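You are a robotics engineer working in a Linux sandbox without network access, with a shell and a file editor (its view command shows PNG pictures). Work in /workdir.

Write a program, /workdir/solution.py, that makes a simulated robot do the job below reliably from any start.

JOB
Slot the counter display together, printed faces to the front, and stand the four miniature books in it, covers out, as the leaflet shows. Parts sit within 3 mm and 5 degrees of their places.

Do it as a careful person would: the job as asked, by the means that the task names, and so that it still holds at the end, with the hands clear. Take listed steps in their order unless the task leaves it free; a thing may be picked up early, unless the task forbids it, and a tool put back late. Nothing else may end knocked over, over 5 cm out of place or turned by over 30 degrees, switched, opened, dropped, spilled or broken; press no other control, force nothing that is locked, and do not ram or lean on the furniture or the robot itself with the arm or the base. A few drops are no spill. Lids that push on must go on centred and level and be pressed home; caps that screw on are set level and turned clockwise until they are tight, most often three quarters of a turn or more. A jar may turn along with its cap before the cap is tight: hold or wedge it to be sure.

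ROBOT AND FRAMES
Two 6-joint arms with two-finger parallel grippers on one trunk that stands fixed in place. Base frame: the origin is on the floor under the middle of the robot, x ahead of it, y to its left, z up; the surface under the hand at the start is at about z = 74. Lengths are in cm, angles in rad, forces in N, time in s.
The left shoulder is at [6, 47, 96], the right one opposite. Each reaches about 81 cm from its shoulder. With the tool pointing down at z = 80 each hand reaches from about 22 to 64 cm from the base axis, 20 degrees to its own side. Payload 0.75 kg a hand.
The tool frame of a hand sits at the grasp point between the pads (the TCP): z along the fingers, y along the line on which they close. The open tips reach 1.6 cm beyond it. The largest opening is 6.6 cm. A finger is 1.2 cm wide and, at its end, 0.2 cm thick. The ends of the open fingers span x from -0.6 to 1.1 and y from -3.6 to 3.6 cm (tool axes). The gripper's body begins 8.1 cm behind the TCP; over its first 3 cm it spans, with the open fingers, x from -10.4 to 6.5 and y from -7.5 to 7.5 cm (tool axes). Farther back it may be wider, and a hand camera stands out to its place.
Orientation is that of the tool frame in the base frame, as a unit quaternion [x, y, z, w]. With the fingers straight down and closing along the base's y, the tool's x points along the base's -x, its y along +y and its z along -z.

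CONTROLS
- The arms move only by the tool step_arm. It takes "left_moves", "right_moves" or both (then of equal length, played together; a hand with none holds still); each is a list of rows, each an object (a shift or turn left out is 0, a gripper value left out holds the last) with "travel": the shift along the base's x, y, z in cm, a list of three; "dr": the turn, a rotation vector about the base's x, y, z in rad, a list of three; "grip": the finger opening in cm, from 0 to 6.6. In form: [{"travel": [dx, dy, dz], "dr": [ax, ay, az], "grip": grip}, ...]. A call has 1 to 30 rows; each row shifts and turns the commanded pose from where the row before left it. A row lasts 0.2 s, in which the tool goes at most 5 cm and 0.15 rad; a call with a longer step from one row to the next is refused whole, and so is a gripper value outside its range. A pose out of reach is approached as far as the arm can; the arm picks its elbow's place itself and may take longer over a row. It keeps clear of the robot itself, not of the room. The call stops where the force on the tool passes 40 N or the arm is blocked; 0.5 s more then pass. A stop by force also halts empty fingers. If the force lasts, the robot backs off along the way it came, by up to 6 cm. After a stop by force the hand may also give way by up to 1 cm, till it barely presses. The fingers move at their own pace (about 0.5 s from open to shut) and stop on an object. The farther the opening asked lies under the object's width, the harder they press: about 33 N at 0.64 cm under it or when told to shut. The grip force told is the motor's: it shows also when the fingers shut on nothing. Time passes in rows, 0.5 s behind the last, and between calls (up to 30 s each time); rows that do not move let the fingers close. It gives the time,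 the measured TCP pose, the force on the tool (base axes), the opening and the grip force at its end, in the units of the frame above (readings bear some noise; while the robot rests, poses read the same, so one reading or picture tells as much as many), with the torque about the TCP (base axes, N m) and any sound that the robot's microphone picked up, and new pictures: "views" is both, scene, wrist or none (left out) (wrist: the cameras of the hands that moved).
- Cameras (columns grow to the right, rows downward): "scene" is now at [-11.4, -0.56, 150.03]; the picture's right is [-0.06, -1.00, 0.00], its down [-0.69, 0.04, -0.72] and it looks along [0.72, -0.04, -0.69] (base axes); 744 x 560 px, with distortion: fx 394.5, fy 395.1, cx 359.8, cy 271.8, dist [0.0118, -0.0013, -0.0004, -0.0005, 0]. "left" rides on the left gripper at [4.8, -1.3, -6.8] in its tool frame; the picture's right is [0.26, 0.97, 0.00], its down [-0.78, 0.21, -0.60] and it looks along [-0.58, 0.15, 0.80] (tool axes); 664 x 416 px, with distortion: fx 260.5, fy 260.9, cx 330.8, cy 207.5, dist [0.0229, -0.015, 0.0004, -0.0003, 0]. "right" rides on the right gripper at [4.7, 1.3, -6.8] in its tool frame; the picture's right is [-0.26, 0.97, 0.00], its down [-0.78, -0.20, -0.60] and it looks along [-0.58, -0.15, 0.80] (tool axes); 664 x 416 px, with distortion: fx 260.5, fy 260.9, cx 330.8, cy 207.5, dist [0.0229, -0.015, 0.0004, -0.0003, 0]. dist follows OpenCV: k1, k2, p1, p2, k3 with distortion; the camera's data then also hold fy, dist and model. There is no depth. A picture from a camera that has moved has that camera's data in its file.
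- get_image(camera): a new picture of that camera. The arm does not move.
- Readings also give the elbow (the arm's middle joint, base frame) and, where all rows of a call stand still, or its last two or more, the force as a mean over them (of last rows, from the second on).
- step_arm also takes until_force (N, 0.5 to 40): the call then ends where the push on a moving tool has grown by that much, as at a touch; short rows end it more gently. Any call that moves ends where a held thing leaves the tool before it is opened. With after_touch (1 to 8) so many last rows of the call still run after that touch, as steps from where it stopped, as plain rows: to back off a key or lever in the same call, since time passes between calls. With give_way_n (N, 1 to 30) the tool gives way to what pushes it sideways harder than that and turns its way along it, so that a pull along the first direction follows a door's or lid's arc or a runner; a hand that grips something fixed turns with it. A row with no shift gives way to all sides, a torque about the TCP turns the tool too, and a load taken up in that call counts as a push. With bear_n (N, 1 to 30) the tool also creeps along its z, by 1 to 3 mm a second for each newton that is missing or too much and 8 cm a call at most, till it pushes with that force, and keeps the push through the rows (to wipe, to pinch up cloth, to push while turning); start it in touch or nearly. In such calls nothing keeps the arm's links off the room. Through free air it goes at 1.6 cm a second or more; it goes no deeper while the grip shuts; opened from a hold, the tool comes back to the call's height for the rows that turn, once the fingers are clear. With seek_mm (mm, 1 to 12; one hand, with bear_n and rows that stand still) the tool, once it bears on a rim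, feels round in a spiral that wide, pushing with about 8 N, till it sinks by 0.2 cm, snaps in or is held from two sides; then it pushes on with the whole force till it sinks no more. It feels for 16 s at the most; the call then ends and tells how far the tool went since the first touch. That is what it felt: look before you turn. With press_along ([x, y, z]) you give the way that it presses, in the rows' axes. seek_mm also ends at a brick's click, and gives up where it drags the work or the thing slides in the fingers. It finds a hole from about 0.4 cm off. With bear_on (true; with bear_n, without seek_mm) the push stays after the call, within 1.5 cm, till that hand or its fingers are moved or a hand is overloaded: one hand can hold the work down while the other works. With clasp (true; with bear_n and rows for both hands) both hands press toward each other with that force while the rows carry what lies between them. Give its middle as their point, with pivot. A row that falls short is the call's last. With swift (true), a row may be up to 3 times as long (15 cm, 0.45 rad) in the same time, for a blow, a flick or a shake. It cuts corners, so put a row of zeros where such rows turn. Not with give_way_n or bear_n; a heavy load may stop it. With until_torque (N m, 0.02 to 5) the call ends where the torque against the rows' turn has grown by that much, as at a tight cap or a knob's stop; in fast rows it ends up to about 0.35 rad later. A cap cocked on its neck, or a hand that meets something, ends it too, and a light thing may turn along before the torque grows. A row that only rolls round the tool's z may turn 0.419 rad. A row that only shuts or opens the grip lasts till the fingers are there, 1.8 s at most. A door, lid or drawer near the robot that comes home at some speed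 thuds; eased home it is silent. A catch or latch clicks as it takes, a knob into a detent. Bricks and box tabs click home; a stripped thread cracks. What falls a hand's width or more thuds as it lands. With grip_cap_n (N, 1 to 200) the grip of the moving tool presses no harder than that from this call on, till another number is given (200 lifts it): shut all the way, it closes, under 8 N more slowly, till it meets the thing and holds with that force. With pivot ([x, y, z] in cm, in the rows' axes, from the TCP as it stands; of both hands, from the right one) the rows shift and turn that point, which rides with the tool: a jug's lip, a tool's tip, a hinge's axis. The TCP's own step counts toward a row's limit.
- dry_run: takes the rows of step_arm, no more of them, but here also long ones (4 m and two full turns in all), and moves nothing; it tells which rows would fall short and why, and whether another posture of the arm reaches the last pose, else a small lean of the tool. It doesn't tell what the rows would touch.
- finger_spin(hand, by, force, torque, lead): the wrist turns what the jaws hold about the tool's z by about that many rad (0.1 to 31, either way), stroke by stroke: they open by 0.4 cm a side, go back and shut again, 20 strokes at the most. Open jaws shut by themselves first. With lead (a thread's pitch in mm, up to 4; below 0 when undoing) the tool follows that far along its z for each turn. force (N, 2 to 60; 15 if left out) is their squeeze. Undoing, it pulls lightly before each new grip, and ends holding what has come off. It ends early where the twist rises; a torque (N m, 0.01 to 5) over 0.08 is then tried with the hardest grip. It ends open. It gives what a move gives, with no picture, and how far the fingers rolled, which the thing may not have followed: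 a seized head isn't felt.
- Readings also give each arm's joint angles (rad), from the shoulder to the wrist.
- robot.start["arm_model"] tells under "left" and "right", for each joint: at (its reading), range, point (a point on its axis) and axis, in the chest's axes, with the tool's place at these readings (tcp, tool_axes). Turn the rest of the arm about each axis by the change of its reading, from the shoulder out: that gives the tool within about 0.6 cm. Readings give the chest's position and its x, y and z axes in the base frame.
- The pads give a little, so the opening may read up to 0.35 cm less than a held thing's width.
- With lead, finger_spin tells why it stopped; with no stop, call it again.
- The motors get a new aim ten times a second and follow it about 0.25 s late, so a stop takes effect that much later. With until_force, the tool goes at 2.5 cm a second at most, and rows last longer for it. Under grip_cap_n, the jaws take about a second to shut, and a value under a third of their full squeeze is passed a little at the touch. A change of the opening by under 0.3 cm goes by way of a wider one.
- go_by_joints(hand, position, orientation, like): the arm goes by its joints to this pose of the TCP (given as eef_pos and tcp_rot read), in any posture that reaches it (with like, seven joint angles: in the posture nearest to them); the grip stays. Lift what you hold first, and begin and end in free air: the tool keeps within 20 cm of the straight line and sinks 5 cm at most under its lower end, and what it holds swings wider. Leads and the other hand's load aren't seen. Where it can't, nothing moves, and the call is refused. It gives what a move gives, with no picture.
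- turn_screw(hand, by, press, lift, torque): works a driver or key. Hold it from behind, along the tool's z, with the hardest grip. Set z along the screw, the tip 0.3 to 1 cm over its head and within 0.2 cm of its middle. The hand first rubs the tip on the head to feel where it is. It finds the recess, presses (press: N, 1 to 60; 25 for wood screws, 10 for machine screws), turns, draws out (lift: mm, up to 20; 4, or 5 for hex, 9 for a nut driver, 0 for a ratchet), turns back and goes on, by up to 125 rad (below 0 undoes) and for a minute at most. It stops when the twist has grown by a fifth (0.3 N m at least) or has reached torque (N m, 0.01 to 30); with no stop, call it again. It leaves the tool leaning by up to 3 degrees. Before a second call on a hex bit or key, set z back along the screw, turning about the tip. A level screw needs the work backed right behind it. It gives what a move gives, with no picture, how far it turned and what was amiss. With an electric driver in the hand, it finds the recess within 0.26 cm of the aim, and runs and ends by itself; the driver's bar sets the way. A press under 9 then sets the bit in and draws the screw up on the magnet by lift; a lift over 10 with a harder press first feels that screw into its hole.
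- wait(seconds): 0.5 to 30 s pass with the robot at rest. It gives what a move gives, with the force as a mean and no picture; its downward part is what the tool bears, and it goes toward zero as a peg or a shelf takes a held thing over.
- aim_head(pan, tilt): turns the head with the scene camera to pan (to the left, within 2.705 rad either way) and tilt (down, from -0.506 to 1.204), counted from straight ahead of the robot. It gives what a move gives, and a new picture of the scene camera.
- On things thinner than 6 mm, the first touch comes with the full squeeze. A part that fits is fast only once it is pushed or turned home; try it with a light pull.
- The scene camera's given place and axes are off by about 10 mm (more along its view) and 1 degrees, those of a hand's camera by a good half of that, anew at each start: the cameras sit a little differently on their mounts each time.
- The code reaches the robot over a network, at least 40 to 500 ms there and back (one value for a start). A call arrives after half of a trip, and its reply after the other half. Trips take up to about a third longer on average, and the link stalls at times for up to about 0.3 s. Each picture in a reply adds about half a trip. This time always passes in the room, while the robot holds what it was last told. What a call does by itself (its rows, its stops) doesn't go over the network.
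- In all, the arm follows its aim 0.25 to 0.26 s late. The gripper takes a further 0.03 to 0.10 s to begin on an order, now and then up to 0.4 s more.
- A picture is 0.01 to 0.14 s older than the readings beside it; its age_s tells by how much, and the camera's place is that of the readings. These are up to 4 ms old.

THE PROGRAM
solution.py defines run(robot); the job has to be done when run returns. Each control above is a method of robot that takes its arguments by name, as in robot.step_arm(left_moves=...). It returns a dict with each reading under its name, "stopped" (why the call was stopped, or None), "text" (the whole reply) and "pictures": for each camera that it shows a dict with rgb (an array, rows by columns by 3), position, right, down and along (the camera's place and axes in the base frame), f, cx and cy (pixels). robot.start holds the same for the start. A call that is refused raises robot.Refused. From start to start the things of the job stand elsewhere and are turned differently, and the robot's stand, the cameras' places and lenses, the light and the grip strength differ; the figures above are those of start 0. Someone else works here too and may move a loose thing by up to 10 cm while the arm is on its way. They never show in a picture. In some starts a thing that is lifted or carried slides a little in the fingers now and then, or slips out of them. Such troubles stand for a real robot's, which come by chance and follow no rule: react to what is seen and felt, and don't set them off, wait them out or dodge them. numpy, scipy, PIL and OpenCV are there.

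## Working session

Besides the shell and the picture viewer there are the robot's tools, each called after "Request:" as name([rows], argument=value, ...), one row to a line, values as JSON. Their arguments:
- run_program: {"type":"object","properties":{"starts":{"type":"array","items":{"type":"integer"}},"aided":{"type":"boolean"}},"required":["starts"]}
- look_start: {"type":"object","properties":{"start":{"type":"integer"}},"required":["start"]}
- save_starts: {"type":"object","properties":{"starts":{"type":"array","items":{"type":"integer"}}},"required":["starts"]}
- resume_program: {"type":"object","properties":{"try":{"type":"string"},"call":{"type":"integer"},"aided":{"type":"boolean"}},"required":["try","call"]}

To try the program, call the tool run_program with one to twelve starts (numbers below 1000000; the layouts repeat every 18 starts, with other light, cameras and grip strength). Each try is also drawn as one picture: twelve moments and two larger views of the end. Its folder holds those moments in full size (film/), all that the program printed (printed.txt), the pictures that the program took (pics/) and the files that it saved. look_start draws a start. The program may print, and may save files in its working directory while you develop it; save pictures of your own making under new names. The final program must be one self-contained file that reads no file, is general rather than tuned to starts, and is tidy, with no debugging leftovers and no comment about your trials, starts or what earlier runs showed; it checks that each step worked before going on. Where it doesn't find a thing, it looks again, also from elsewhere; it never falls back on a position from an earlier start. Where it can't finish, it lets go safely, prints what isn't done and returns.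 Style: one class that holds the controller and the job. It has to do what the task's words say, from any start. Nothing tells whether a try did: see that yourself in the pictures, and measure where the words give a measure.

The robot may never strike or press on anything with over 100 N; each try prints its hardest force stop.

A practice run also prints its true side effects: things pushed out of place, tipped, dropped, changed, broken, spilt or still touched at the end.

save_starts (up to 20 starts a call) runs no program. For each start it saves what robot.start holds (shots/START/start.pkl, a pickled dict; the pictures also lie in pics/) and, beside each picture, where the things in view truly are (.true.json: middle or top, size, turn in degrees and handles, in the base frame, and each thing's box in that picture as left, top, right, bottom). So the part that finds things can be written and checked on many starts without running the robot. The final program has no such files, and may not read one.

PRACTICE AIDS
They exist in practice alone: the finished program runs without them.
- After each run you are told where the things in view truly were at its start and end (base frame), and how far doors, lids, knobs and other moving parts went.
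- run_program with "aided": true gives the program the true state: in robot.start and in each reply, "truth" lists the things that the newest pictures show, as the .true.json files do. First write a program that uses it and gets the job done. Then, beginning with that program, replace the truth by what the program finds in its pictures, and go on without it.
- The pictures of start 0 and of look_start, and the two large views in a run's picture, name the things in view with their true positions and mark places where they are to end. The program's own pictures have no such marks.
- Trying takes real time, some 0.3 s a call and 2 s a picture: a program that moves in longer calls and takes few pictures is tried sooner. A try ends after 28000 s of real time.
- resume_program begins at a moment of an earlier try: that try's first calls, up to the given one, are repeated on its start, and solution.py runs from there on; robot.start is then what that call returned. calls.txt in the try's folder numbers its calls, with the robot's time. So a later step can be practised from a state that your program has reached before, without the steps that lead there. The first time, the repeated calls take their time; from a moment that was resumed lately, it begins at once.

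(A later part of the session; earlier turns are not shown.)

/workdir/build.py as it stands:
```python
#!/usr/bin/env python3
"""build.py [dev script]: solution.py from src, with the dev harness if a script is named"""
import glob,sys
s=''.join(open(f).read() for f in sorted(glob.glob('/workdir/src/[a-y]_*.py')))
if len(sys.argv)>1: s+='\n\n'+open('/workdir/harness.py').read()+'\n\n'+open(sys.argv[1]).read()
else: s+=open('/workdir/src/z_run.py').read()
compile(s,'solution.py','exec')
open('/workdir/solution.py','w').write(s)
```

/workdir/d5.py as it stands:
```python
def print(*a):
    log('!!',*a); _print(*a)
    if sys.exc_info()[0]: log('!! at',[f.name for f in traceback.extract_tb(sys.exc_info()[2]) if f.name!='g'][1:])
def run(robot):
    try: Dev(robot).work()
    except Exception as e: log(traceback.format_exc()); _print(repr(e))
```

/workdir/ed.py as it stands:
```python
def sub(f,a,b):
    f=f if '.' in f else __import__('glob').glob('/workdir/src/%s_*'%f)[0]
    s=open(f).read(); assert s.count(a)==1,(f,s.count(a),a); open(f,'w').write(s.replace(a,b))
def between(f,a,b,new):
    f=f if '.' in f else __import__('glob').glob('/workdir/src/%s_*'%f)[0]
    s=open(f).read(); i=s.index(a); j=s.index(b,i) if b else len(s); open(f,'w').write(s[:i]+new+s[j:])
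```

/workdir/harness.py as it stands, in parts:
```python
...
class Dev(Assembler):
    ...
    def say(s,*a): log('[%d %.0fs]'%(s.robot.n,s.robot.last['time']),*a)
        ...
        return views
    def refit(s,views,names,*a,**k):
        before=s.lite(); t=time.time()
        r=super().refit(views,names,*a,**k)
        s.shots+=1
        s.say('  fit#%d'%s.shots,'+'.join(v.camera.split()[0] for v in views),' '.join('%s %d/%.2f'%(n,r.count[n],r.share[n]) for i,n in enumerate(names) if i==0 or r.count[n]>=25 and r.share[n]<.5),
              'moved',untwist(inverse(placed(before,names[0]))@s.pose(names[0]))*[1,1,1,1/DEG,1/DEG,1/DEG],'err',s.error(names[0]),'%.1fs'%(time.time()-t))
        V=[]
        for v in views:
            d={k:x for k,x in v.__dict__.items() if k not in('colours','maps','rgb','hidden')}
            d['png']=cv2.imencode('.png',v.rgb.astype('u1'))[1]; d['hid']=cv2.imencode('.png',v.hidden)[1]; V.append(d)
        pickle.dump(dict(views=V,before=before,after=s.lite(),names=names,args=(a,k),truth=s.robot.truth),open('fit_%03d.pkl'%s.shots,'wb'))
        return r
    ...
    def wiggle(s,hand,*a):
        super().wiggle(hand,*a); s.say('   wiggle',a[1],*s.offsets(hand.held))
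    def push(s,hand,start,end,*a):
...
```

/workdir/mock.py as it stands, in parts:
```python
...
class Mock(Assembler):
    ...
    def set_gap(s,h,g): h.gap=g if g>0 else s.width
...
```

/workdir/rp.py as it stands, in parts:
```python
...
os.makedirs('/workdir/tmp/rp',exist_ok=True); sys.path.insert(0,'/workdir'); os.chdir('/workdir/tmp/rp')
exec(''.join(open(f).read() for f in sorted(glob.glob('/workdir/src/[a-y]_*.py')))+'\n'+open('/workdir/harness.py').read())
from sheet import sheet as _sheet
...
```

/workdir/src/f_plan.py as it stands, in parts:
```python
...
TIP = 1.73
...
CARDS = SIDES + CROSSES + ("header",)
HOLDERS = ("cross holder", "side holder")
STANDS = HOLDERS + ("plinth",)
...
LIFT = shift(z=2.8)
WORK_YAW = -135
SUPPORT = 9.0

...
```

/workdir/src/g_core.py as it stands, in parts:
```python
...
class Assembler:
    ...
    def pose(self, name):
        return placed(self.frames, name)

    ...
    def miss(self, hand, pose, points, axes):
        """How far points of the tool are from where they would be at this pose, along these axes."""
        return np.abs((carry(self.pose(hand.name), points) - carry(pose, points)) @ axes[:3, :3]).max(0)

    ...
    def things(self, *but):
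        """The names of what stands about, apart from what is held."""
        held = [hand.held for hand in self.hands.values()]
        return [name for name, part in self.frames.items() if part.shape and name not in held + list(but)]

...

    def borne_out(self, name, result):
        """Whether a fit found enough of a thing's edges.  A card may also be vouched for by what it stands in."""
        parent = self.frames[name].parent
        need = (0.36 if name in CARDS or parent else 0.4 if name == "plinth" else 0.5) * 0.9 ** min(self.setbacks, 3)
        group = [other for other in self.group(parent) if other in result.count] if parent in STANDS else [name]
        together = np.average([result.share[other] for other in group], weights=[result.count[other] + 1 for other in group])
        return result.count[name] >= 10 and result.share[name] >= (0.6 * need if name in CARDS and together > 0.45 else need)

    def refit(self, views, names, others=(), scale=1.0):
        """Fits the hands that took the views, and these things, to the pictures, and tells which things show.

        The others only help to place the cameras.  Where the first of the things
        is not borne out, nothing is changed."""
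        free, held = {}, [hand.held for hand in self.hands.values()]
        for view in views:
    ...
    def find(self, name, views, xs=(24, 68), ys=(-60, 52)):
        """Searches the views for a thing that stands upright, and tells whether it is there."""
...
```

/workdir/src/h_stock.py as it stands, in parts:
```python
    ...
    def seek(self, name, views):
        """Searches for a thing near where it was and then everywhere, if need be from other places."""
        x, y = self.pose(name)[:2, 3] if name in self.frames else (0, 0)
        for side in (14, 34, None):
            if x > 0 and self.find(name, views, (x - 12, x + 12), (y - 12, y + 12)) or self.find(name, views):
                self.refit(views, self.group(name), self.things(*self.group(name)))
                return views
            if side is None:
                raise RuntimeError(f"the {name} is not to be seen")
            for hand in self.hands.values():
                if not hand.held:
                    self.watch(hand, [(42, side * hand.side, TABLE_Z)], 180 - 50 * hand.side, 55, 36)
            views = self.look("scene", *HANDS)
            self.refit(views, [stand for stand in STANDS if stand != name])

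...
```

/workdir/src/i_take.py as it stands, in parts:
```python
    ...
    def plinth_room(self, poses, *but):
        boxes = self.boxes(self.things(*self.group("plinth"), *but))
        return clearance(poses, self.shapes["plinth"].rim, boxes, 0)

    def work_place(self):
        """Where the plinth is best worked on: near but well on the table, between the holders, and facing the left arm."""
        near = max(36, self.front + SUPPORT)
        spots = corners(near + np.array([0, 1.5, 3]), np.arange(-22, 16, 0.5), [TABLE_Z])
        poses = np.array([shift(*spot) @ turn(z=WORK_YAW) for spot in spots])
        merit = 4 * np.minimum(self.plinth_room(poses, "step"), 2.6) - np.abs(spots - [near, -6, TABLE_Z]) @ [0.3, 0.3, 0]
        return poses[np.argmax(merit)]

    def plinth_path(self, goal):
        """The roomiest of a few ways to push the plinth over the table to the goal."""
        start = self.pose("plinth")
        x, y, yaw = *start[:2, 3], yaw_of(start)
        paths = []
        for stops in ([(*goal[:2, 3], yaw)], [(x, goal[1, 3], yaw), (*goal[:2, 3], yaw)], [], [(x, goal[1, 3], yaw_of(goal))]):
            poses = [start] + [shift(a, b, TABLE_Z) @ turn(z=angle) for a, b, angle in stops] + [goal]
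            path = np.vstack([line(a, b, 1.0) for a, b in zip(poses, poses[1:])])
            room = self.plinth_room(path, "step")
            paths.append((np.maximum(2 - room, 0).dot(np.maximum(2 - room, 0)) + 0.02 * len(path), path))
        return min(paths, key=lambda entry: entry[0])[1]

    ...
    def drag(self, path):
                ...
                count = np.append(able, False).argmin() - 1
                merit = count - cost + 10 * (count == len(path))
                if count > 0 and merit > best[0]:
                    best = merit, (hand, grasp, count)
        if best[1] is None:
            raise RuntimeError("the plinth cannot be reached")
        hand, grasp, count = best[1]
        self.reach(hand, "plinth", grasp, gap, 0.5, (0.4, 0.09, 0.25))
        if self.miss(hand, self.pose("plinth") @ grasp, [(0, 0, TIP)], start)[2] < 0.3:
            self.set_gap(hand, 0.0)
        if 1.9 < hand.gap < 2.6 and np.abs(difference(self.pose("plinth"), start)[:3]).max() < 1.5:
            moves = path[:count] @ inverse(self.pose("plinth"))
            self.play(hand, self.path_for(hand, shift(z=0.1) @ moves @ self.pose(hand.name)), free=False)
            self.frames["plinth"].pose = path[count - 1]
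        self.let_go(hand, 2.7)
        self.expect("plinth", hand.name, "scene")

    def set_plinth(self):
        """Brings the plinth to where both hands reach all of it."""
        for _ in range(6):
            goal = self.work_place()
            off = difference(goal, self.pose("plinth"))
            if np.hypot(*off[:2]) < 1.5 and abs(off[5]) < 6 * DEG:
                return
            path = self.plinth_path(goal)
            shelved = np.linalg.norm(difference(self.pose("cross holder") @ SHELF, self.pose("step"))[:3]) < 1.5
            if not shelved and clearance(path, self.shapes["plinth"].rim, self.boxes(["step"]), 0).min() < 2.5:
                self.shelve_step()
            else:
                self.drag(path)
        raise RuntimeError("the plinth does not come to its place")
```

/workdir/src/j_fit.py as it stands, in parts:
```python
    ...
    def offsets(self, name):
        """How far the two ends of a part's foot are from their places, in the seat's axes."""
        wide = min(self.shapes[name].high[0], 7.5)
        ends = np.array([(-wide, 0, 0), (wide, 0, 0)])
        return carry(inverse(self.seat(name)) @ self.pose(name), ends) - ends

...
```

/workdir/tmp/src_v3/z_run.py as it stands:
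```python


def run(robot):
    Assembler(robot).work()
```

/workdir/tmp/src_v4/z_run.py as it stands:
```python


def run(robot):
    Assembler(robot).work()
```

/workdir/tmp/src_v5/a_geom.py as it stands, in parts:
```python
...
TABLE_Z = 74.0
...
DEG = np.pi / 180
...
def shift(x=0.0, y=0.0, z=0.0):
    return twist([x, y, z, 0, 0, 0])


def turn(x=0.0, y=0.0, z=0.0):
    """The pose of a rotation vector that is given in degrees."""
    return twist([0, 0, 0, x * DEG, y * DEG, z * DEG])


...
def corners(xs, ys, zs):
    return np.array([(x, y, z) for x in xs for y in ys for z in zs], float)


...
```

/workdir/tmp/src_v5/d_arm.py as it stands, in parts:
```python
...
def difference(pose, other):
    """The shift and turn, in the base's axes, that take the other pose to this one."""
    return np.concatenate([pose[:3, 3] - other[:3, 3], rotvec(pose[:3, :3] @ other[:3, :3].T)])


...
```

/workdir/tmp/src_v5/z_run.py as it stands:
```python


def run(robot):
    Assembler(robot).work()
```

```bash
cd /workdir; python3 - <<'E'
from ed import *
sub('f','WORK_YAW = -135\nSUPPORT = 9.0','WORK_YAW = -148\nSUPPORT = 6.5')
between('i','    def work_place(self):','    def plinth_path','''    def work_place(self):
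        """Where the plinth is best worked on: well on the table and in reach, between the holders, and facing the left arm."""
        between = np.mean([self.pose(name)[1, 3] for name in HOLDERS])
        spots = corners(max(36, self.front + SUPPORT) + np.arange(3), between + np.arange(-8, 8.1, 0.5), [TABLE_Z])
        poses = np.array([shift(*spot) @ turn(z=WORK_YAW) for spot in spots])
        reach = np.linalg.norm((spots - self.hands["right"].arm.points[1])[:, :2], axis=1)
        merit = (4 * np.minimum(self.plinth_room(poses, "step"), 2.2) - 0.7 * np.maximum(reach - 57, 0)
                 - np.abs(spots[:, :2] - [max(36, self.front + SUPPORT + 2), -6]) @ [0.4, 0.3])
        return poses[np.argmax(merit)]

''')
sub('i','''        for _ in range(6):
            goal = self.work_place()
            off = difference(goal, self.pose("plinth"))
            if np.hypot(*off[:2]) < 1.5 and abs(off[5]) < 6 * DEG:
''','''        goal = self.work_place()
        for attempt in range(7):
            off = difference(goal, self.pose("plinth"))
            if np.hypot(*off[:2]) < 1.3 + 0.1 * attempt and abs(off[5]) < (5.5 + 0.5 * attempt) * DEG:
''')
sub('i','''        if self.miss(hand, self.pose("plinth") @ grasp, [(0, 0, TIP)], start)[2] < 0.3:
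            self.set_gap(hand, 0.0)
''','''        for radius in (0.2, 0.35, None):
            if self.miss(hand, self.pose("plinth") @ grasp, [(0, 0, TIP)], start)[2] < 0.3:
                self.set_gap(hand, 0.0)
                break
            if radius:
                self.wiggle(hand, (0, 0, TIP), radius, 0.1)
''')
sub('g','''        together = np.average''','''        together = np.average''')
between('g','    def borne_out(','    def refit(','''    def borne_out(self, name, result):
        """Whether a fit found enough of a thing's edges.

        A card may also be vouched for by what it stands in, and the step, which is
        as pale as the table, by the one picture that shows it best."""
        parent = self.frames[name].parent
        if name == "step" and parent is None and result.best[name] > 0.58:
            return True
        need = (0.36 if name in CARDS or parent else 0.4 if name == "plinth" else 0.5) * 0.9 ** min(self.setbacks, 3)
        group = [other for other in self.group(parent) if other in result.count] if parent in STANDS else [name]
        together = np.average([result.share[other] for other in group], weights=[result.count[other] + 1 for other in group])
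        return result.count[name] >= 10 and result.share[name] >= (0.6 * need if name in CARDS and together > 0.45 else need)

''')
sub('h','''            if x > 0 and self.find(name, views, (x - 12, x + 12), (y - 12, y + 12)) or self.find(name, views):
                self.refit(views, self.group(name), self.things(*self.group(name)))
                return views
''','''            for area in [((x - 12, x + 12), (y - 12, y + 12))] * bool(x) + [()]:
                if self.find(name, views, *area) and name in self.refit(views, self.group(name), self.things(*self.group(name))).shown:
                    return views
''')
sub('harness.py',"s.say('   wiggle',a[1],*s.offsets(hand.held))","s.say('   wiggle',a[1],*(s.offsets(hand.held) if hand.held else ()))")
E
(python3 mock.py "m.assemble(); m.withdraw()" 0 1 2 3 4 5 6 7 8 > tmp/o1 &) ; python3 mock.py "m.assemble(); m.withdraw()" 9 10 11 12 13 14 15 16 17 > tmp/o2; sleep 20; cat tmp/o1 tmp/o2
```

```text
0 [36.  -6.1] 522s 192p 22cpu step:0.0 t0 | put [  6. -28.] -87 | drag 40 r3.0 | left:1.2 t30 | righ:1.2 t30 | step:0.7 t0 | back:1.5 t30 | midd:0.0 t0 | lip:2.2 t0 | head:0.0 t0 | red:0.9 t35 | yell:2.0 t35 | gree:1.5 t35 | blue:2.0 t35
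1 [39.   0.8] 484s 192p 19cpu drag 77 r1.2 | drag 50 r2.2 | left:0.8 t20 | righ:0.8 t20 | step:1.9 t10 | back:5.5 t46 | midd:1.4 t10 | lip:2.6 t10 | head:0.7 t20 | red:0.9 t35 | yell:2.6 t25 | blue:2.2 t30 | gree:2.7 t25
2 [36.   -3.35] 532s 192p 18cpu step:0.0 t0 | put [  4. -22.] -95 | drag 109 r2.4 | left:0.8 t20 | righ:0.8 t20 | step:0.7 t0 | back:0.8 t20 | midd:0.0 t0 | lip:2.2 t0 | head:0.3 t10 | yell:2.2 t30 | gree:0.9 t35 | blue:2.2 t30 | red:1.5 t35
3 [36. -9.] 548s 200p 23cpu step:0.0 t0 | put [  8. -27.] -77 | drag -124 r2.0 | left:1.2 t30 | righ:1.6 t40 | step:0.7 t0 | back:0.0 t0 | midd:0.0 t0 | lip:2.2 t0 | head:0.0 t0 | yell:2.0 t35 | gree:0.9 t35 | blue:2.0 t35 | TURN | red:0.0 t0 | put [-0. -0.] -100 | red:1.5 t35
4 [ 41.  -10.2] 429s 186p 25cpu drag 39 r2.4 | left:2.1 t40 | righ:2.2 t40 | step:1.0 t0 | back:6.6 t18 | midd:0.0 t0 | lip:2.2 t0 | head:0.3 t0 | red:0.9 t35 | yell:2.0 t35 | gree:1.5 t35 | blue:2.0 t35
5 [36.  -6.2] 520s 192p 26cpu drag -134 r2.0 | drag -36 r2.0 | left:1.2 t30 | righ:1.2 t30 | step:0.7 t0 | back:1.1 t20 | midd:0.0 t0 | lip:2.2 t0 | head:0.0 t0 | red:0.9 t35 | yell:2.0 t35 | gree:1.5 t35 | blue:2.0 t35
6 [36.   -6.25] 486s 186p 23cpu drag -87 r3.9 | left:1.2 t30 | righ:1.2 t30 | step:0.7 t0 | back:1.0 t30 | midd:0.0 t0 | lip:2.2 t0 | head:0.0 t0 | red:0.9 t35 | yell:2.5 t35 | gree:1.5 t35 | blue:2.0 t35
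7 [36.  -6.1] 513s 192p 24cpu step:0.0 t0 | put [  4. -28.] -80 | drag -34 r3.7 | left:1.2 t30 | righ:1.2 t30 | step:0.7 t0 | back:0.3 t10 | midd:0.0 t0 | lip:2.2 t0 | head:0.0 t0 | red:0.9 t35 | yell:2.0 t35 | gree:1.5 t35 | blue:2.0 t35
8 [41.   -6.25] 515s 192p 27cpu step:0.0 t0 | put [ 2. -4.] -80 | drag -61 r2.3 | left:1.6 t40 | righ:1.6 t40 | step:1.0 t0 | back:6.8 t25 | midd:0.4 t10 | lip:2.2 t0 | head:0.3 t10 | red:0.9 t35 | yell:2.6 t25 | gree:2.0 t25 | blue:2.0 t35
9 [36.  -3.7] 481s 186p 16cpu drag 64 r2.4 | left:0.8 t20 | righ:0.8 t20 | step:0.7 t0 | back:0.3 t10 | midd:0.0 t0 | lip:2.2 t0 | head:0.3 t10 | red:0.9 t35 | yell:2.2 t30 | gree:1.5 t35 | blue:2.1 t35
10 [41.   -1.85] 471s 186p 16cpu drag -9 r2.4 | left:1.2 t30 | righ:1.0 t20 | step:1.8 t10 | back:5.7 t46 | midd:0.3 t10 | lip:2.6 t10 | head:0.7 t20 | red:0.9 t35 | yell:2.0 t35 | gree:1.5 t35 | blue:2.0 t35
11 [41.   -5.95] 487s 186p 17cpu drag 9 r2.4 | left:1.6 t40 | righ:1.4 t30 | step:0.9 t0 | back:1.9 t45 | midd:0.3 t10 | lip:2.2 t0 | head:0.3 t10 | red:0.9 t35 | yell:2.0 t35 | gree:1.5 t35 | blue:2.0 t35
12 [36.   -5.95] 487s 186p 21cpu drag 172 r2.2 | left:1.2 t30 | righ:1.2 t30 | step:0.7 t0 | back:2.6 t21 | midd:0.0 t0 | lip:2.2 t0 | head:0.0 t0 | red:0.9 t35 | yell:2.2 t35 | gree:2.0 t35 | blue:2.0 t35
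13 [36.    3.95] 519s 192p 22cpu step:0.0 t0 | put [  4. -14.] -91 | drag -141 r1.7 | left:0.4 t10 | righ:0.4 t10 | step:2.9 t20 | back:1.0 t30 | midd:1.3 t10 | lip:3.0 t20 | head:0.7 t20 | red:0.9 t35 | yell:2.2 t30 | gree:1.5 t35 | blue:2.2 t30
14 [39.    3.35] 490s 186p 28cpu drag 31 r1.9 | left:0.8 t20 | righ:0.4 t10 | step:3.1 t20 | back:1.5 t45 | midd:1.9 t10 | lip:3.0 t20 | head:1.0 t30 | red:0.9 t35 | yell:2.2 t30 | gree:1.5 t35 | blue:2.2 t30
15 [36.   -5.95] 491s 186p 25cpu drag 119 r2.2 | left:1.2 t30 | righ:1.2 t30 | step:0.7 t0 | back:0.5 t10 | midd:0.0 t0 | lip:2.2 t0 | head:0.0 t0 | yell:2.0 t35 | gree:0.9 t35 | blue:2.0 t35 | red:2.0 t25
16 [36.  -3.2] 514s 192p 27cpu step:0.0 t0 | put [  6. -27.] -87 | drag -85 r1.6 | left:0.8 t20 | righ:0.8 t20 | step:0.7 t0 | back:1.0 t30 | midd:0.0 t0 | lip:2.2 t0 | head:0.3 t10 | red:0.9 t35 | yell:2.2 t30 | gree:1.5 t35 | blue:2.2 t30
17 [36.   -6.25] 492s 186p 26cpu drag -86 r4.0 | left:1.2 t30 | righ:1.2 t30 | step:0.7 t0 | back:1.3 t30 | midd:0.0 t0 | lip:2.2 t0 | head:0.0 t0 | red:0.9 t35 | yell:2.0 t35 | gree:1.4 t35 | blue:2.0 t35
```

```bash
cd /workdir; rm -rf tmp/src_v6; cp -r src tmp/src_v6; ./build.py d5.py
```

```text
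(no output)
```

Request:
run_program(starts=[86,91,94,98,64,83,31,96,99,84,93,97], aided=true)

```text
start 86: the program ran to its end; ended at 1021 s after 515 calls; force stops 0; side effects: none; picture: runs/027_start86/film.png
truly, at the start (base frame, cm): display plinth middle [54.1, 4.6, 75.0], turned -179.0 degrees; side panel middle [57.6, 31.8, 82.5], turned -83.0 degrees; side panel middle [58.5, 24.9, 82.5], turned -83.0 degrees; front lip middle [39.6, -17.4, 76.6], turned -103.0 degrees; middle panel middle [58.9, -21.7, 79.2], turned -103.0 degrees; back panel middle [64.5, -23.0, 83.3], turned -103.0 degrees; card step middle [45.4, -22.0, 77.8], turned -77.0 degrees; header sign middle [52.7, -20.3, 78.8], turned -103.0 degrees; red miniature book middle [48.2, 22.7, 78.9], turned -173.0 degrees; green miniature book middle [40.5, 31.2, 78.9], turned -173.0 degrees; yellow miniature book middle [47.0, 32.0, 78.9], turned -173.0 degrees; blue miniature book middle [41.7, 21.8, 78.9], turned -173.0 degrees; cross panel holder middle [52.2, -20.2, 75.0], turned -103.0 degrees; side panel holder middle [52.1, 27.9, 75.1], turned -83.0 degrees
truly, at the end (base frame, cm): display plinth middle [39.2, 2.4, 75.0], turned -152.0 degrees; side panel middle [32.5, -1.1, 82.3], turned -152.0 degrees; side panel middle [45.8, 6.0, 82.3], turned -152.0 degrees; front lip middle [37.0, 6.5, 77.8], turned -152.0 degrees; middle panel middle [38.8, 3.1, 80.4], turned -152.0 degrees; back panel middle [40.9, -0.9, 84.5], turned -152.0 degrees; card step middle [39.7, 1.0, 79.0], turned 28.0 degrees; header sign middle [40.9, -0.9, 95.0], turned -152.0 degrees; red miniature book middle [43.0, 3.0, 86.1], turned 120.0 degrees; green miniature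 book middle [36.7, -0.4, 86.1], turned 118.0 degrees; yellow miniature book middle [41.0, 6.4, 80.1], turned 118.0 degrees; blue miniature book middle [34.7, 3.2, 80.1], turned 118.0 degrees; side panel holder middle [52.1, 27.9, 75.1], turned -83.0 degrees; cross panel holder middle [52.2, -20.2, 75.0], turned -103.0 degrees
The display is assembled and the books are in it.

start 91: the program ran to its end; ended at 685 s after 354 calls; force stops 0; side effects: display step is still touched; picture: runs/027_start91/film.png
truly, at the start (base frame, cm): display plinth middle [56.9, 3.0, 75.0], turned 85.0 degrees; side panel middle [57.2, 30.4, 82.5], turned -96.0 degrees; side panel middle [56.5, 23.4, 82.5], turned -96.0 degrees; front lip middle [39.5, -21.4, 76.6], turned -90.0 degrees; middle panel middle [59.3, -21.3, 79.2], turned -90.0 degrees; back panel middle [65.1, -21.2, 83.3], turned -90.0 degrees; card step middle [46.0, -21.4, 77.8], turned -90.0 degrees; header sign middle [53.0, -21.3, 78.8], turned -90.0 degrees; red miniature book middle [46.0, 23.7, 78.9], turned 174.0 degrees; green miniature book middle [40.5, 33.7, 78.9], turned 174.0 degrees; yellow miniature book middle [46.9, 33.0, 78.9], turned 174.0 degrees; blue miniature book middle [39.5, 24.4, 78.9], turned 174.0 degrees; side panel holder middle [50.9, 27.9, 75.1], turned -96.0 degrees; cross panel holder middle [52.5, -21.3, 75.0], turned -90.0 degrees
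truly, at the end (base frame, cm): display plinth middle [40.1, 1.3, 75.0], turned -150.0 degrees; side panel middle [33.4, -2.6, 82.3], turned -150.0 degrees; side panel middle [46.5, 5.0, 82.3], turned -150.0 degrees; front lip middle [39.5, -21.4, 76.6], turned -90.0 degrees; middle panel middle [59.3, -21.3, 79.2], turned -90.0 degrees; back panel middle [65.1, -21.2, 83.3], turned -90.0 degrees; card step middle [40.7, 0.2, 79.0], turned 30.0 degrees; header sign middle [53.0, -21.3, 78.8], turned -90.0 degrees; red miniature book middle [46.0, 23.7, 78.9], turned 174.0 degrees; green miniature book middle [40.5, 33.7, 78.9], turned 174.0 degrees; yellow miniature book middle [46.9, 33.0, 78.9], turned 174.0 degrees; blue miniature book middle [39.5, 24.4, 78.9], turned 174.0 degrees; cross panel holder middle [52.5, -21.3, 75.0], turned -90.0 degrees; side panel holder middle [50.9, 27.9, 75.1], turned -96.0 degrees; counter display leaflet middle [82.4, 3.9, 87.3], turned -97.0 degrees
Trouble: the step is not where it was
Trouble: the step is not where it was
Trouble: the step is not where it was
Trouble: the step is not where it was
Trouble: the step is not where it was
Trouble: the step is not where it was
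Trouble: the step is not where it was
Not in place: step, back, middle, lip, header, red, green, yellow, blue

start 94: the program ran to its end; ended at 1499 s after 644 calls; force stops 0; side effects: none; picture: runs/027_start94/film.png
truly, at the start (base frame, cm): display plinth middle [46.2, -12.7, 75.0], turned 173.0 degrees; side panel middle [59.8, 14.6, 82.5], turned -100.0 degrees; side panel middle [58.6, 7.7, 82.5], turned -100.0 degrees; front lip middle [41.2, -39.8, 76.6], turned -77.0 degrees; middle panel middle [60.5, -35.4, 79.2], turned -77.0 degrees; back panel middle [66.1, -34.2, 83.3], turned -77.0 degrees; card step middle [43.9, -31.2, 77.8], turned 99.0 degrees; header sign middle [54.3, -36.8, 78.8], turned -77.0 degrees; red miniature book middle [48.1, 8.6, 78.9], turned 170.0 degrees; green miniature book middle [43.3, 18.9, 78.9], turned 170.0 degrees; yellow miniature book middle [49.7, 17.9, 78.9], turned 170.0 degrees; blue miniature book middle [41.2, 7.1, 78.9], turned 158.0 degrees; cross panel holder middle [53.8, -36.9, 75.0], turned -77.0 degrees; side panel holder middle [53.4, 12.5, 75.1], turned -100.0 degrees
truly, at the end (base frame, cm): display plinth middle [39.7, -10.3, 75.0], turned -150.0 degrees; side panel middle [33.2, -14.0, 82.3], turned -150.0 degrees; side panel middle [46.2, -6.6, 82.3], turned -150.0 degrees; front lip middle [37.4, -6.3, 77.8], turned -150.0 degrees; middle panel middle [39.3, -9.6, 80.4], turned -150.0 degrees; back panel middle [41.6, -13.6, 84.5], turned -150.0 degrees; card step middle [40.6, -11.7, 79.0], turned -150.0 degrees; header sign middle [41.6, -13.6, 95.0], turned -150.0 degrees; red miniature book middle [43.6, -9.7, 86.1], turned 120.0 degrees; green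 miniature book middle [37.5, -13.5, 86.1], turned 120.0 degrees; yellow miniature book middle [41.5, -6.1, 80.1], turned 120.0 degrees; blue miniature book middle [35.4, -9.8, 80.1], turned 121.0 degrees; cross panel holder middle [53.9, -36.9, 75.0], turned -77.0 degrees; side panel holder middle [53.4, 12.5, 75.1], turned -100.0 degrees
Trouble: the plinth is not where it was
Trouble: the step is not where it was
Trouble: the step is not where it was
Trouble: the step is not where it was
Trouble: the header does not go in
Trouble: the header does not go in
The display is assembled and the books are in it.

start 98: the program ran to its end; ended at 1398 s after 613 calls; force stops 0; side effects: none; picture: runs/027_start98/film.png
truly, at the start (base frame, cm): display plinth middle [46.6, -2.2, 75.0], turned -87.0 degrees; side panel middle [59.5, 24.3, 82.5], turned -102.0 degrees; side panel middle [58.0, 17.4, 82.5], turned -102.0 degrees; front lip middle [39.8, -30.3, 76.6], turned -80.0 degrees; middle panel middle [59.3, -26.9, 79.2], turned -80.0 degrees; back panel middle [65.0, -25.9, 83.3], turned -80.0 degrees; card step middle [44.0, -24.8, 77.8], turned 108.0 degrees; header sign middle [53.1, -28.0, 78.8], turned -80.0 degrees; red miniature book middle [47.6, 18.8, 78.9], turned 168.0 degrees; green miniature book middle [43.2, 29.4, 78.9], turned 168.0 degrees; yellow miniature book middle [49.6, 28.0, 78.9], turned 168.0 degrees; blue miniature book middle [39.8, 19.1, 78.9], turned -106.0 degrees; cross panel holder middle [52.6, -28.0, 75.0], turned -80.0 degrees; side panel holder middle [53.0, 22.5, 75.1], turned -102.0 degrees
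truly, at the end (base frame, cm): display plinth middle [38.0, -5.3, 75.0], turned -146.0 degrees; side panel middle [31.7, -9.5, 82.3], turned -146.0 degrees; side panel middle [44.2, -1.1, 82.3], turned -146.0 degrees; front lip middle [35.4, -1.6, 77.8], turned -146.0 degrees; middle panel middle [37.5, -4.7, 80.4], turned -146.0 degrees; back panel middle [40.1, -8.5, 84.5], turned -146.0 degrees; card step middle [38.8, -6.6, 79.0], turned -146.0 degrees; header sign middle [40.1, -8.4, 95.0], turned -146.0 degrees; red miniature book middle [41.7, -4.5, 86.1], turned 126.0 degrees; green miniature book middle [35.9, -8.5, 86.1], turned 125.0 degrees; yellow miniature book middle [39.4, -1.0, 80.1], turned 124.0 degrees; blue miniature book middle [33.5, -5.0, 80.1], turned 124.0 degrees; cross panel holder middle [53.4, -27.9, 75.0], turned -80.0 degrees; side panel holder middle [53.0, 22.5, 75.1], turned -102.0 degrees
Trouble: the header does not go in
The display is assembled and the books are in it.

start 64: the program ran to its end; ended at 1238 s after 610 calls; force stops 0; side effects: none; picture: runs/027_start64/film.png
truly, at the start (base frame, cm): display plinth middle [46.4, 3.2, 75.0], turned -139.0 degrees; side panel middle [57.0, 32.1, 82.5], turned -84.0 degrees; side panel middle [57.8, 25.2, 82.5], turned -84.0 degrees; front lip middle [38.2, -25.4, 76.6], turned -83.0 degrees; middle panel middle [57.8, -23.2, 79.2], turned -83.0 degrees; back panel middle [63.6, -22.5, 83.3], turned -83.0 degrees; card step middle [45.1, -29.9, 77.8], turned -81.0 degrees; header sign middle [51.6, -23.9, 78.8], turned -83.0 degrees; red miniature book middle [47.4, 23.2, 78.9], turned -174.0 degrees; green miniature book middle [41.4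, 33.5, 78.9], turned 72.0 degrees; yellow miniature book middle [47.3, 34.3, 78.9], turned -161.0 degrees; blue miniature book middle [41.0, 22.4, 78.9], turned -174.0 degrees; side panel holder middle [51.4, 28.3, 75.1], turned -84.0 degrees; cross panel holder middle [51.1, -24.0, 75.0], turned -83.0 degrees
truly, at the end (base frame, cm): display plinth middle [40.8, -1.2, 75.0], turned -148.0 degrees; side panel middle [34.5, -5.2, 82.3], turned -148.0 degrees; side panel middle [47.2, 2.8, 82.3], turned -148.0 degrees; front lip middle [38.4, 2.7, 77.8], turned -148.0 degrees; middle panel middle [40.4, -0.5, 80.4], turned -148.0 degrees; back panel middle [42.9, -4.4, 84.5], turned -148.0 degrees; card step middle [41.7, -2.6, 79.0], turned 32.0 degrees; header sign middle [43.1, -4.3, 95.0], turned -148.0 degrees; red miniature book middle [44.8, -0.7, 86.1], turned 123.0 degrees; green miniature book middle [38.6, -4.5, 86.1], turned 122.0 degrees; yellow miniature book middle [42.4, 2.9, 80.1], turned 122.0 degrees; blue miniature book middle [36.5, -0.8, 80.1], turned 123.0 degrees; side panel holder middle [51.4, 28.3, 75.1], turned -84.0 degrees; cross panel holder middle [51.2, -23.9, 75.0], turned -83.0 degrees
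Trouble: the header does not go in
The display is assembled and the books are in it.

start 83: the program ran to its end; ended at 1172 s after 522 calls; force stops 0; side effects: none; picture: runs/027_start83/film.png
truly, at the start (base frame, cm): display plinth middle [46.5, -1.7, 75.0], turned -157.0 degrees; side panel middle [59.0, 27.8, 82.5], turned -86.0 degrees; side panel middle [59.4, 20.8, 82.5], turned -86.0 degrees; front lip middle [41.2, -27.4, 76.6], turned -103.0 degrees; middle panel middle [60.5, -31.7, 79.2], turned -103.0 degrees; back panel middle [66.1, -33.0, 83.3], turned -103.0 degrees; card step middle [47.5, -28.8, 77.8], turned -103.0 degrees; header sign middle [54.3, -30.3, 78.8], turned -103.0 degrees; red miniature book middle [49.0, 19.3, 78.9], turned -176.0 degrees; green miniature book middle [41.9, 28.2, 78.9], turned -176.0 degrees; yellow miniature book middle [48.4, 28.7, 78.9], turned -176.0 degrees; blue miniature book middle [42.5, 18.8, 78.9], turned -176.0 degrees; side panel holder middle [53.2, 24.3, 75.1], turned -86.0 degrees; cross panel holder middle [53.9, -30.2, 75.0], turned -103.0 degrees
truly, at the end (base frame, cm): display plinth middle [42.3, -5.3, 75.0], turned -149.0 degrees; side panel middle [35.9, -9.2, 82.3], turned -149.0 degrees; side panel middle [48.8, -1.5, 82.3], turned -149.0 degrees; front lip middle [40.0, -1.4, 77.8], turned -149.0 degrees; middle panel middle [41.9, -4.7, 80.4], turned -149.0 degrees; back panel middle [44.3, -8.6, 84.5], turned -149.0 degrees; card step middle [43.2, -6.6, 79.0], turned 32.0 degrees; header sign middle [44.2, -8.6, 95.0], turned -149.0 degrees; red miniature book middle [46.3, -4.8, 86.1], turned 122.0 degrees; green miniature book middle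 [40.0, -8.4, 86.1], turned 121.0 degrees; yellow miniature book middle [44.1, -1.2, 80.1], turned 121.0 degrees; blue miniature book middle [37.8, -4.8, 80.1], turned 122.0 degrees; cross panel holder middle [53.9, -30.2, 75.0], turned -103.0 degrees; side panel holder middle [53.2, 24.3, 75.1], turned -86.0 degrees
Trouble: the left arm was stopped: stopped in row 6 (left hand): the held thing left the tool; the commanded pose is now the measured one
The display is assembled and the books are in it.

start 31: the program ran to its end; ended at 1109 s after 511 calls; force stops 0; side effects: none; picture: runs/027_start31/film.png
truly, at the start (base frame, cm): display plinth middle [42.6, 9.1, 75.0], turned -7.0 degrees; side panel middle [52.3, 34.9, 82.5], turned -84.0 degrees; side panel middle [52.9, 27.9, 82.5], turned -84.0 degrees; front lip middle [33.6, -20.2, 76.6], turned -91.0 degrees; middle panel middle [53.4, -20.4, 79.2], turned -91.0 degrees; back panel middle [59.2, -20.5, 83.3], turned -91.0 degrees; card step middle [36.1, -6.1, 77.0], turned 2.0 degrees; header sign middle [47.1, -20.3, 78.8], turned -91.0 degrees; red miniature book middle [42.6, 26.1, 78.9], turned -174.0 degrees; green miniature book middle [35.2, 34.8, 78.9], turned -174.0 degrees; yellow miniature book middle [41.6, 35.4, 78.9], turned -174.0 degrees; blue miniature book middle [36.1, 25.4, 78.9], turned -174.0 degrees; cross panel holder middle [46.6, -20.3, 75.0], turned -91.0 degrees; side panel holder middle [46.6, 31.2, 75.1], turned -84.0 degrees
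truly, at the end (base frame, cm): display plinth middle [36.7, 3.3, 75.0], turned -144.0 degrees; side panel middle [30.6, -1.1, 82.3], turned -144.0 degrees; side panel middle [42.7, 7.8, 82.3], turned -144.0 degrees; front lip middle [33.9, 7.0, 77.8], turned -144.0 degrees; middle panel middle [36.2, 4.0, 80.4], turned -144.0 degrees; back panel middle [39.0, 0.3, 84.5], turned -144.0 degrees; card step middle [37.6, 2.1, 79.0], turned -144.0 degrees; header sign middle [38.9, 0.2, 95.0], turned -144.0 degrees; red miniature book middle [40.4, 4.4, 86.1], turned 127.0 degrees; green miniature book middle [34.6, 0.0, 86.1], turned 127.0 degrees; yellow miniature book middle [38.0, 7.7, 80.1], turned 126.0 degrees; blue miniature book middle [32.2, 3.4, 80.1], turned 126.0 degrees; side panel holder middle [46.6, 31.2, 75.1], turned -84.0 degrees; cross panel holder middle [46.6, -20.3, 75.0], turned -91.0 degrees
The display is assembled and the books are in it.

start 96: the program ran to its end; ended at 839 s after 437 calls; force stops 0; side effects: none; picture: runs/027_start96/film.png
truly, at the start (base frame, cm): display plinth middle [53.1, -3.4, 75.0], turned -61.0 degrees; side panel middle [51.5, 26.9, 82.5], turned -95.0 degrees; side panel middle [50.9, 19.9, 82.5], turned -95.0 degrees; front lip middle [35.3, -32.1, 76.6], turned -89.0 degrees; middle panel middle [55.1, -31.6, 79.2], turned -89.0 degrees; back panel middle [60.9, -31.5, 83.3], turned -89.0 degrees; card step middle [30.3, -41.4, 77.0], turned 89.0 degrees; header sign middle [48.8, -31.8, 78.8], turned -89.0 degrees; red miniature book middle [40.4, 20.1, 78.9], turned 175.0 degrees; green miniature book middle [34.8, 30.1, 78.9], turned 175.0 degrees; yellow miniature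 book middle [41.2, 29.5, 78.9], turned 175.0 degrees; blue miniature book middle [35.1, 18.7, 78.9], turned -180.0 degrees; cross panel holder middle [48.3, -31.8, 75.0], turned -89.0 degrees; side panel holder middle [45.3, 24.4, 75.1], turned -95.0 degrees
truly, at the end (base frame, cm): display plinth middle [37.6, -5.6, 75.0], turned -144.0 degrees; side panel middle [31.5, -9.9, 82.3], turned -145.0 degrees; side panel middle [43.7, -1.2, 82.3], turned -145.0 degrees; front lip middle [34.9, -1.8, 77.8], turned -144.0 degrees; middle panel middle [37.1, -4.9, 80.4], turned -144.0 degrees; back panel middle [39.8, -8.7, 84.5], turned -144.0 degrees; card step middle [38.4, -6.8, 79.0], turned -144.0 degrees; header sign middle [39.8, -8.6, 95.0], turned -144.0 degrees; red miniature book middle [41.5, -4.6, 86.1], turned 126.0 degrees; green miniature book middle [35.5, -8.7, 86.1], turned 126.0 degrees; yellow miniature book middle [39.0, -1.2, 80.1], turned 126.0 degrees; blue miniature book middle [33.1, -5.4, 80.1], turned 126.0 degrees; cross panel holder middle [48.3, -31.8, 75.0], turned -89.0 degrees; side panel holder middle [45.3, 24.4, 75.1], turned -95.0 degrees
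The display is assembled and the books are in it.

start 99: the program ran to its end; ended at 1233 s after 499 calls; force stops 0; side effects: none; picture: runs/027_start99/film.png
truly, at the start (base frame, cm): display plinth middle [48.4, -0.6, 75.0], turned 148.0 degrees; side panel middle [47.6, 27.0, 82.5], turned -95.0 degrees; side panel middle [47.1, 20.0, 82.5], turned -95.0 degrees; front lip middle [28.3, -27.9, 76.6], turned -85.0 degrees; middle panel middle [48.0, -26.2, 79.2], turned -85.0 degrees; back panel middle [53.8, -25.7, 83.3], turned -85.0 degrees; card step middle [34.8, -27.3, 77.8], turned -85.0 degrees; header sign middle [41.8, -26.7, 78.8], turned -85.0 degrees; red miniature book middle [36.5, 20.0, 78.9], turned 175.0 degrees; green miniature book middle [30.8, 29.9, 78.9], turned 175.0 degrees; yellow miniature book middle [37.3, 29.4, 78.9], turned 175.0 degrees; blue miniature book middle [30.1, 20.5, 78.9], turned 175.0 degrees; cross panel holder middle [41.3, -26.8, 75.0], turned -85.0 degrees; side panel holder middle [41.4, 24.4, 75.1], turned -95.0 degrees; counter display leaflet middle [72.4, -3.5, 87.3], turned -91.0 degrees
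truly, at the end (base frame, cm): display plinth middle [35.7, -4.7, 75.0], turned -149.0 degrees; side panel middle [29.2, -8.5, 82.3], turned -149.0 degrees; side panel middle [42.1, -0.8, 82.3], turned -149.0 degrees; front lip middle [33.3, -0.7, 77.8], turned -149.0 degrees; middle panel middle [35.2, -4.0, 80.4], turned -149.0 degrees; back panel middle [37.6, -7.9, 84.5], turned -149.0 degrees; card step middle [36.3, -6.0, 79.0], turned 31.0 degrees; header sign middle [37.6, -7.8, 95.0], turned -149.0 degrees; red miniature book middle [39.4, -4.1, 86.1], turned 122.0 degrees; green miniature book middle [33.5, -7.8, 86.1], turned 122.0 degrees; yellow miniature book middle [37.4, -0.4, 80.1], turned 121.0 degrees; blue miniature book middle [31.4, -4.1, 80.1], turned 122.0 degrees; cross panel holder middle [41.3, -26.8, 75.0], turned -85.0 degrees; side panel holder middle [41.4, 24.4, 75.1], turned -95.0 degrees
Trouble: the header does not go in
The display is assembled and the books are in it.

start 84: the program ran to its end; ended at 934 s after 476 calls; force stops 0; side effects: none; picture: runs/027_start84/film.png
truly, at the start (base frame, cm): display plinth middle [47.3, -0.1, 75.0], turned 40.0 degrees; side panel middle [54.0, 31.7, 82.5], turned -88.0 degrees; side panel middle [54.2, 24.7, 82.5], turned -88.0 degrees; front lip middle [34.5, -30.6, 76.6], turned -75.0 degrees; middle panel middle [53.6, -25.6, 79.2], turned -75.0 degrees; back panel middle [59.2, -24.1, 83.3], turned -75.0 degrees; card step middle [40.2, -27.6, 77.8], turned 98.0 degrees; header sign middle [47.5, -27.2, 78.8], turned -75.0 degrees; red miniature book middle [43.7, 23.5, 78.9], turned -178.0 degrees; green miniature book middle [35.3, 30.6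, 78.9], turned -159.0 degrees; yellow miniature book middle [43.4, 32.9, 78.9], turned -178.0 degrees; blue miniature book middle [37.2, 23.3, 78.9], turned -178.0 degrees; cross panel holder middle [47.0, -27.3, 75.0], turned -75.0 degrees; counter display leaflet middle [77.5, -3.8, 87.3], turned -90.0 degrees; side panel holder middle [48.1, 28.4, 75.1], turned -88.0 degrees
truly, at the end (base frame, cm): display plinth middle [35.8, -5.9, 75.0], turned -150.0 degrees; side panel middle [29.4, -9.6, 82.3], turned -150.0 degrees; side panel middle [42.4, -2.1, 82.3], turned -150.0 degrees; front lip middle [33.5, -1.9, 77.8], turned -150.0 degrees; middle panel middle [35.5, -5.2, 80.4], turned -150.0 degrees; back panel middle [37.8, -9.2, 84.5], turned -150.0 degrees; card step middle [36.7, -7.2, 79.0], turned -150.0 degrees; header sign middle [37.8, -9.2, 95.0], turned -150.0 degrees; red miniature book middle [39.6, -5.4, 86.1], turned 121.0 degrees; green miniature book middle [33.5, -9.0, 86.1], turned 121.0 degrees; yellow miniature book middle [37.6, -1.8, 80.1], turned 121.0 degrees; blue miniature book middle [31.4, -5.4, 80.1], turned 121.0 degrees; cross panel holder middle [47.0, -27.3, 75.0], turned -75.0 degrees; side panel holder middle [48.1, 28.4, 75.1], turned -88.0 degrees
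The display is assembled and the books are in it.

start 93: the program ran to its end; ended at 1226 s after 578 calls; force stops 0; side effects: none; picture: runs/027_start93/film.png
truly, at the start (base frame, cm): display plinth middle [48.7, -12.1, 75.0], turned -24.0 degrees; side panel middle [53.4, 17.2, 82.5], turned -93.0 degrees; side panel middle [53.0, 10.2, 82.5], turned -93.0 degrees; front lip middle [33.6, -45.3, 76.6], turned -77.0 degrees; middle panel middle [52.9, -41.0, 79.2], turned -77.0 degrees; back panel middle [58.5, -39.7, 83.3], turned -77.0 degrees; card step middle [31.8, -16.6, 77.0], turned -86.0 degrees; header sign middle [46.8, -42.4, 78.8], turned -77.0 degrees; red miniature book middle [43.7, 10.8, 78.9], turned -19.0 degrees; green miniature book middle [36.6, 19.8, 78.9], turned 177.0 degrees; yellow miniature book middle [43.1, 19.4, 78.9], turned 177.0 degrees; blue miniature book middle [36.0, 10.4, 78.9], turned 177.0 degrees; side panel holder middle [47.3, 14.5, 75.1], turned -93.0 degrees; cross panel holder middle [46.3, -42.5, 75.0], turned -77.0 degrees
truly, at the end (base frame, cm): display plinth middle [35.7, -8.1, 75.0], turned -147.0 degrees; side panel middle [29.4, -12.2, 82.3], turned -147.0 degrees; side panel middle [42.0, -4.0, 82.3], turned -147.0 degrees; front lip middle [33.2, -4.3, 77.8], turned -147.0 degrees; middle panel middle [35.2, -7.4, 80.4], turned -147.0 degrees; back panel middle [37.8, -11.3, 84.5], turned -147.0 degrees; card step middle [36.6, -9.4, 79.0], turned 34.0 degrees; header sign middle [37.8, -11.3, 95.0], turned -147.0 degrees; red miniature book middle [39.6, -7.5, 86.1], turned 124.0 degrees; green miniature book middle [33.4, -11.4, 86.1], turned 123.0 degrees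; yellow miniature book middle [37.3, -3.9, 80.1], turned 124.0 degrees; blue miniature book middle [31.2, -7.9, 80.1], turned 123.0 degrees; cross panel holder middle [46.2, -42.5, 75.0], turned -77.0 degrees; side panel holder middle [47.3, 14.5, 75.1], turned -93.0 degrees
The display is assembled and the books are in it.

start 97: the program ran to its end; ended at 1117 s after 563 calls; force stops 0; side effects: none; picture: runs/027_start97/film.png
truly, at the start (base frame, cm): display plinth middle [49.1, -9.3, 75.0], turned -114.0 degrees; side panel middle [47.6, 22.1, 82.5], turned -93.0 degrees; side panel middle [47.3, 15.1, 82.5], turned -93.0 degrees; front lip middle [29.5, -38.8, 76.6], turned -80.0 degrees; middle panel middle [49.0, -35.4, 79.2], turned -80.0 degrees; back panel middle [54.7, -34.3, 83.3], turned -80.0 degrees; card step middle [32.2, -9.2, 77.0], turned -84.0 degrees; header sign middle [42.8, -36.5, 78.8], turned -80.0 degrees; red miniature book middle [36.7, 14.9, 78.9], turned 177.0 degrees; green miniature book middle [30.7, 24.6, 78.9], turned 177.0 degrees; yellow miniature book middle [37.2, 24.2, 78.9], turned 177.0 degrees; blue miniature book middle [30.2, 15.2, 78.9], turned 177.0 degrees; cross panel holder middle [42.3, -36.5, 75.0], turned -80.0 degrees; side panel holder middle [41.5, 19.3, 75.1], turned -93.0 degrees; counter display leaflet middle [72.7, -6.3, 87.3], turned -87.0 degrees
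truly, at the end (base frame, cm): display plinth middle [36.2, -6.3, 75.0], turned -150.0 degrees; side panel middle [29.7, -10.0, 82.3], turned -150.0 degrees; side panel middle [42.7, -2.5, 82.3], turned -150.0 degrees; front lip middle [34.0, -2.3, 77.8], turned -150.0 degrees; middle panel middle [35.9, -5.6, 80.4], turned -150.0 degrees; back panel middle [38.2, -9.6, 84.5], turned -150.0 degrees; card step middle [37.1, -7.6, 79.0], turned -150.0 degrees; header sign middle [38.1, -9.5, 95.0], turned -150.0 degrees; red miniature book middle [40.1, -5.8, 86.1], turned 121.0 degrees; green miniature book middle [33.8, -9.2, 86.1], turned 121.0 degrees; yellow miniature book middle [38.1, -2.1, 80.1], turned 120.0 degrees; blue miniature book middle [31.9, -5.7, 80.1], turned 120.0 degrees; cross panel holder middle [42.3, -36.6, 75.0], turned -80.0 degrees; side panel holder middle [41.5, 19.3, 75.1], turned -93.0 degrees
The display is assembled and the books are in it.
```

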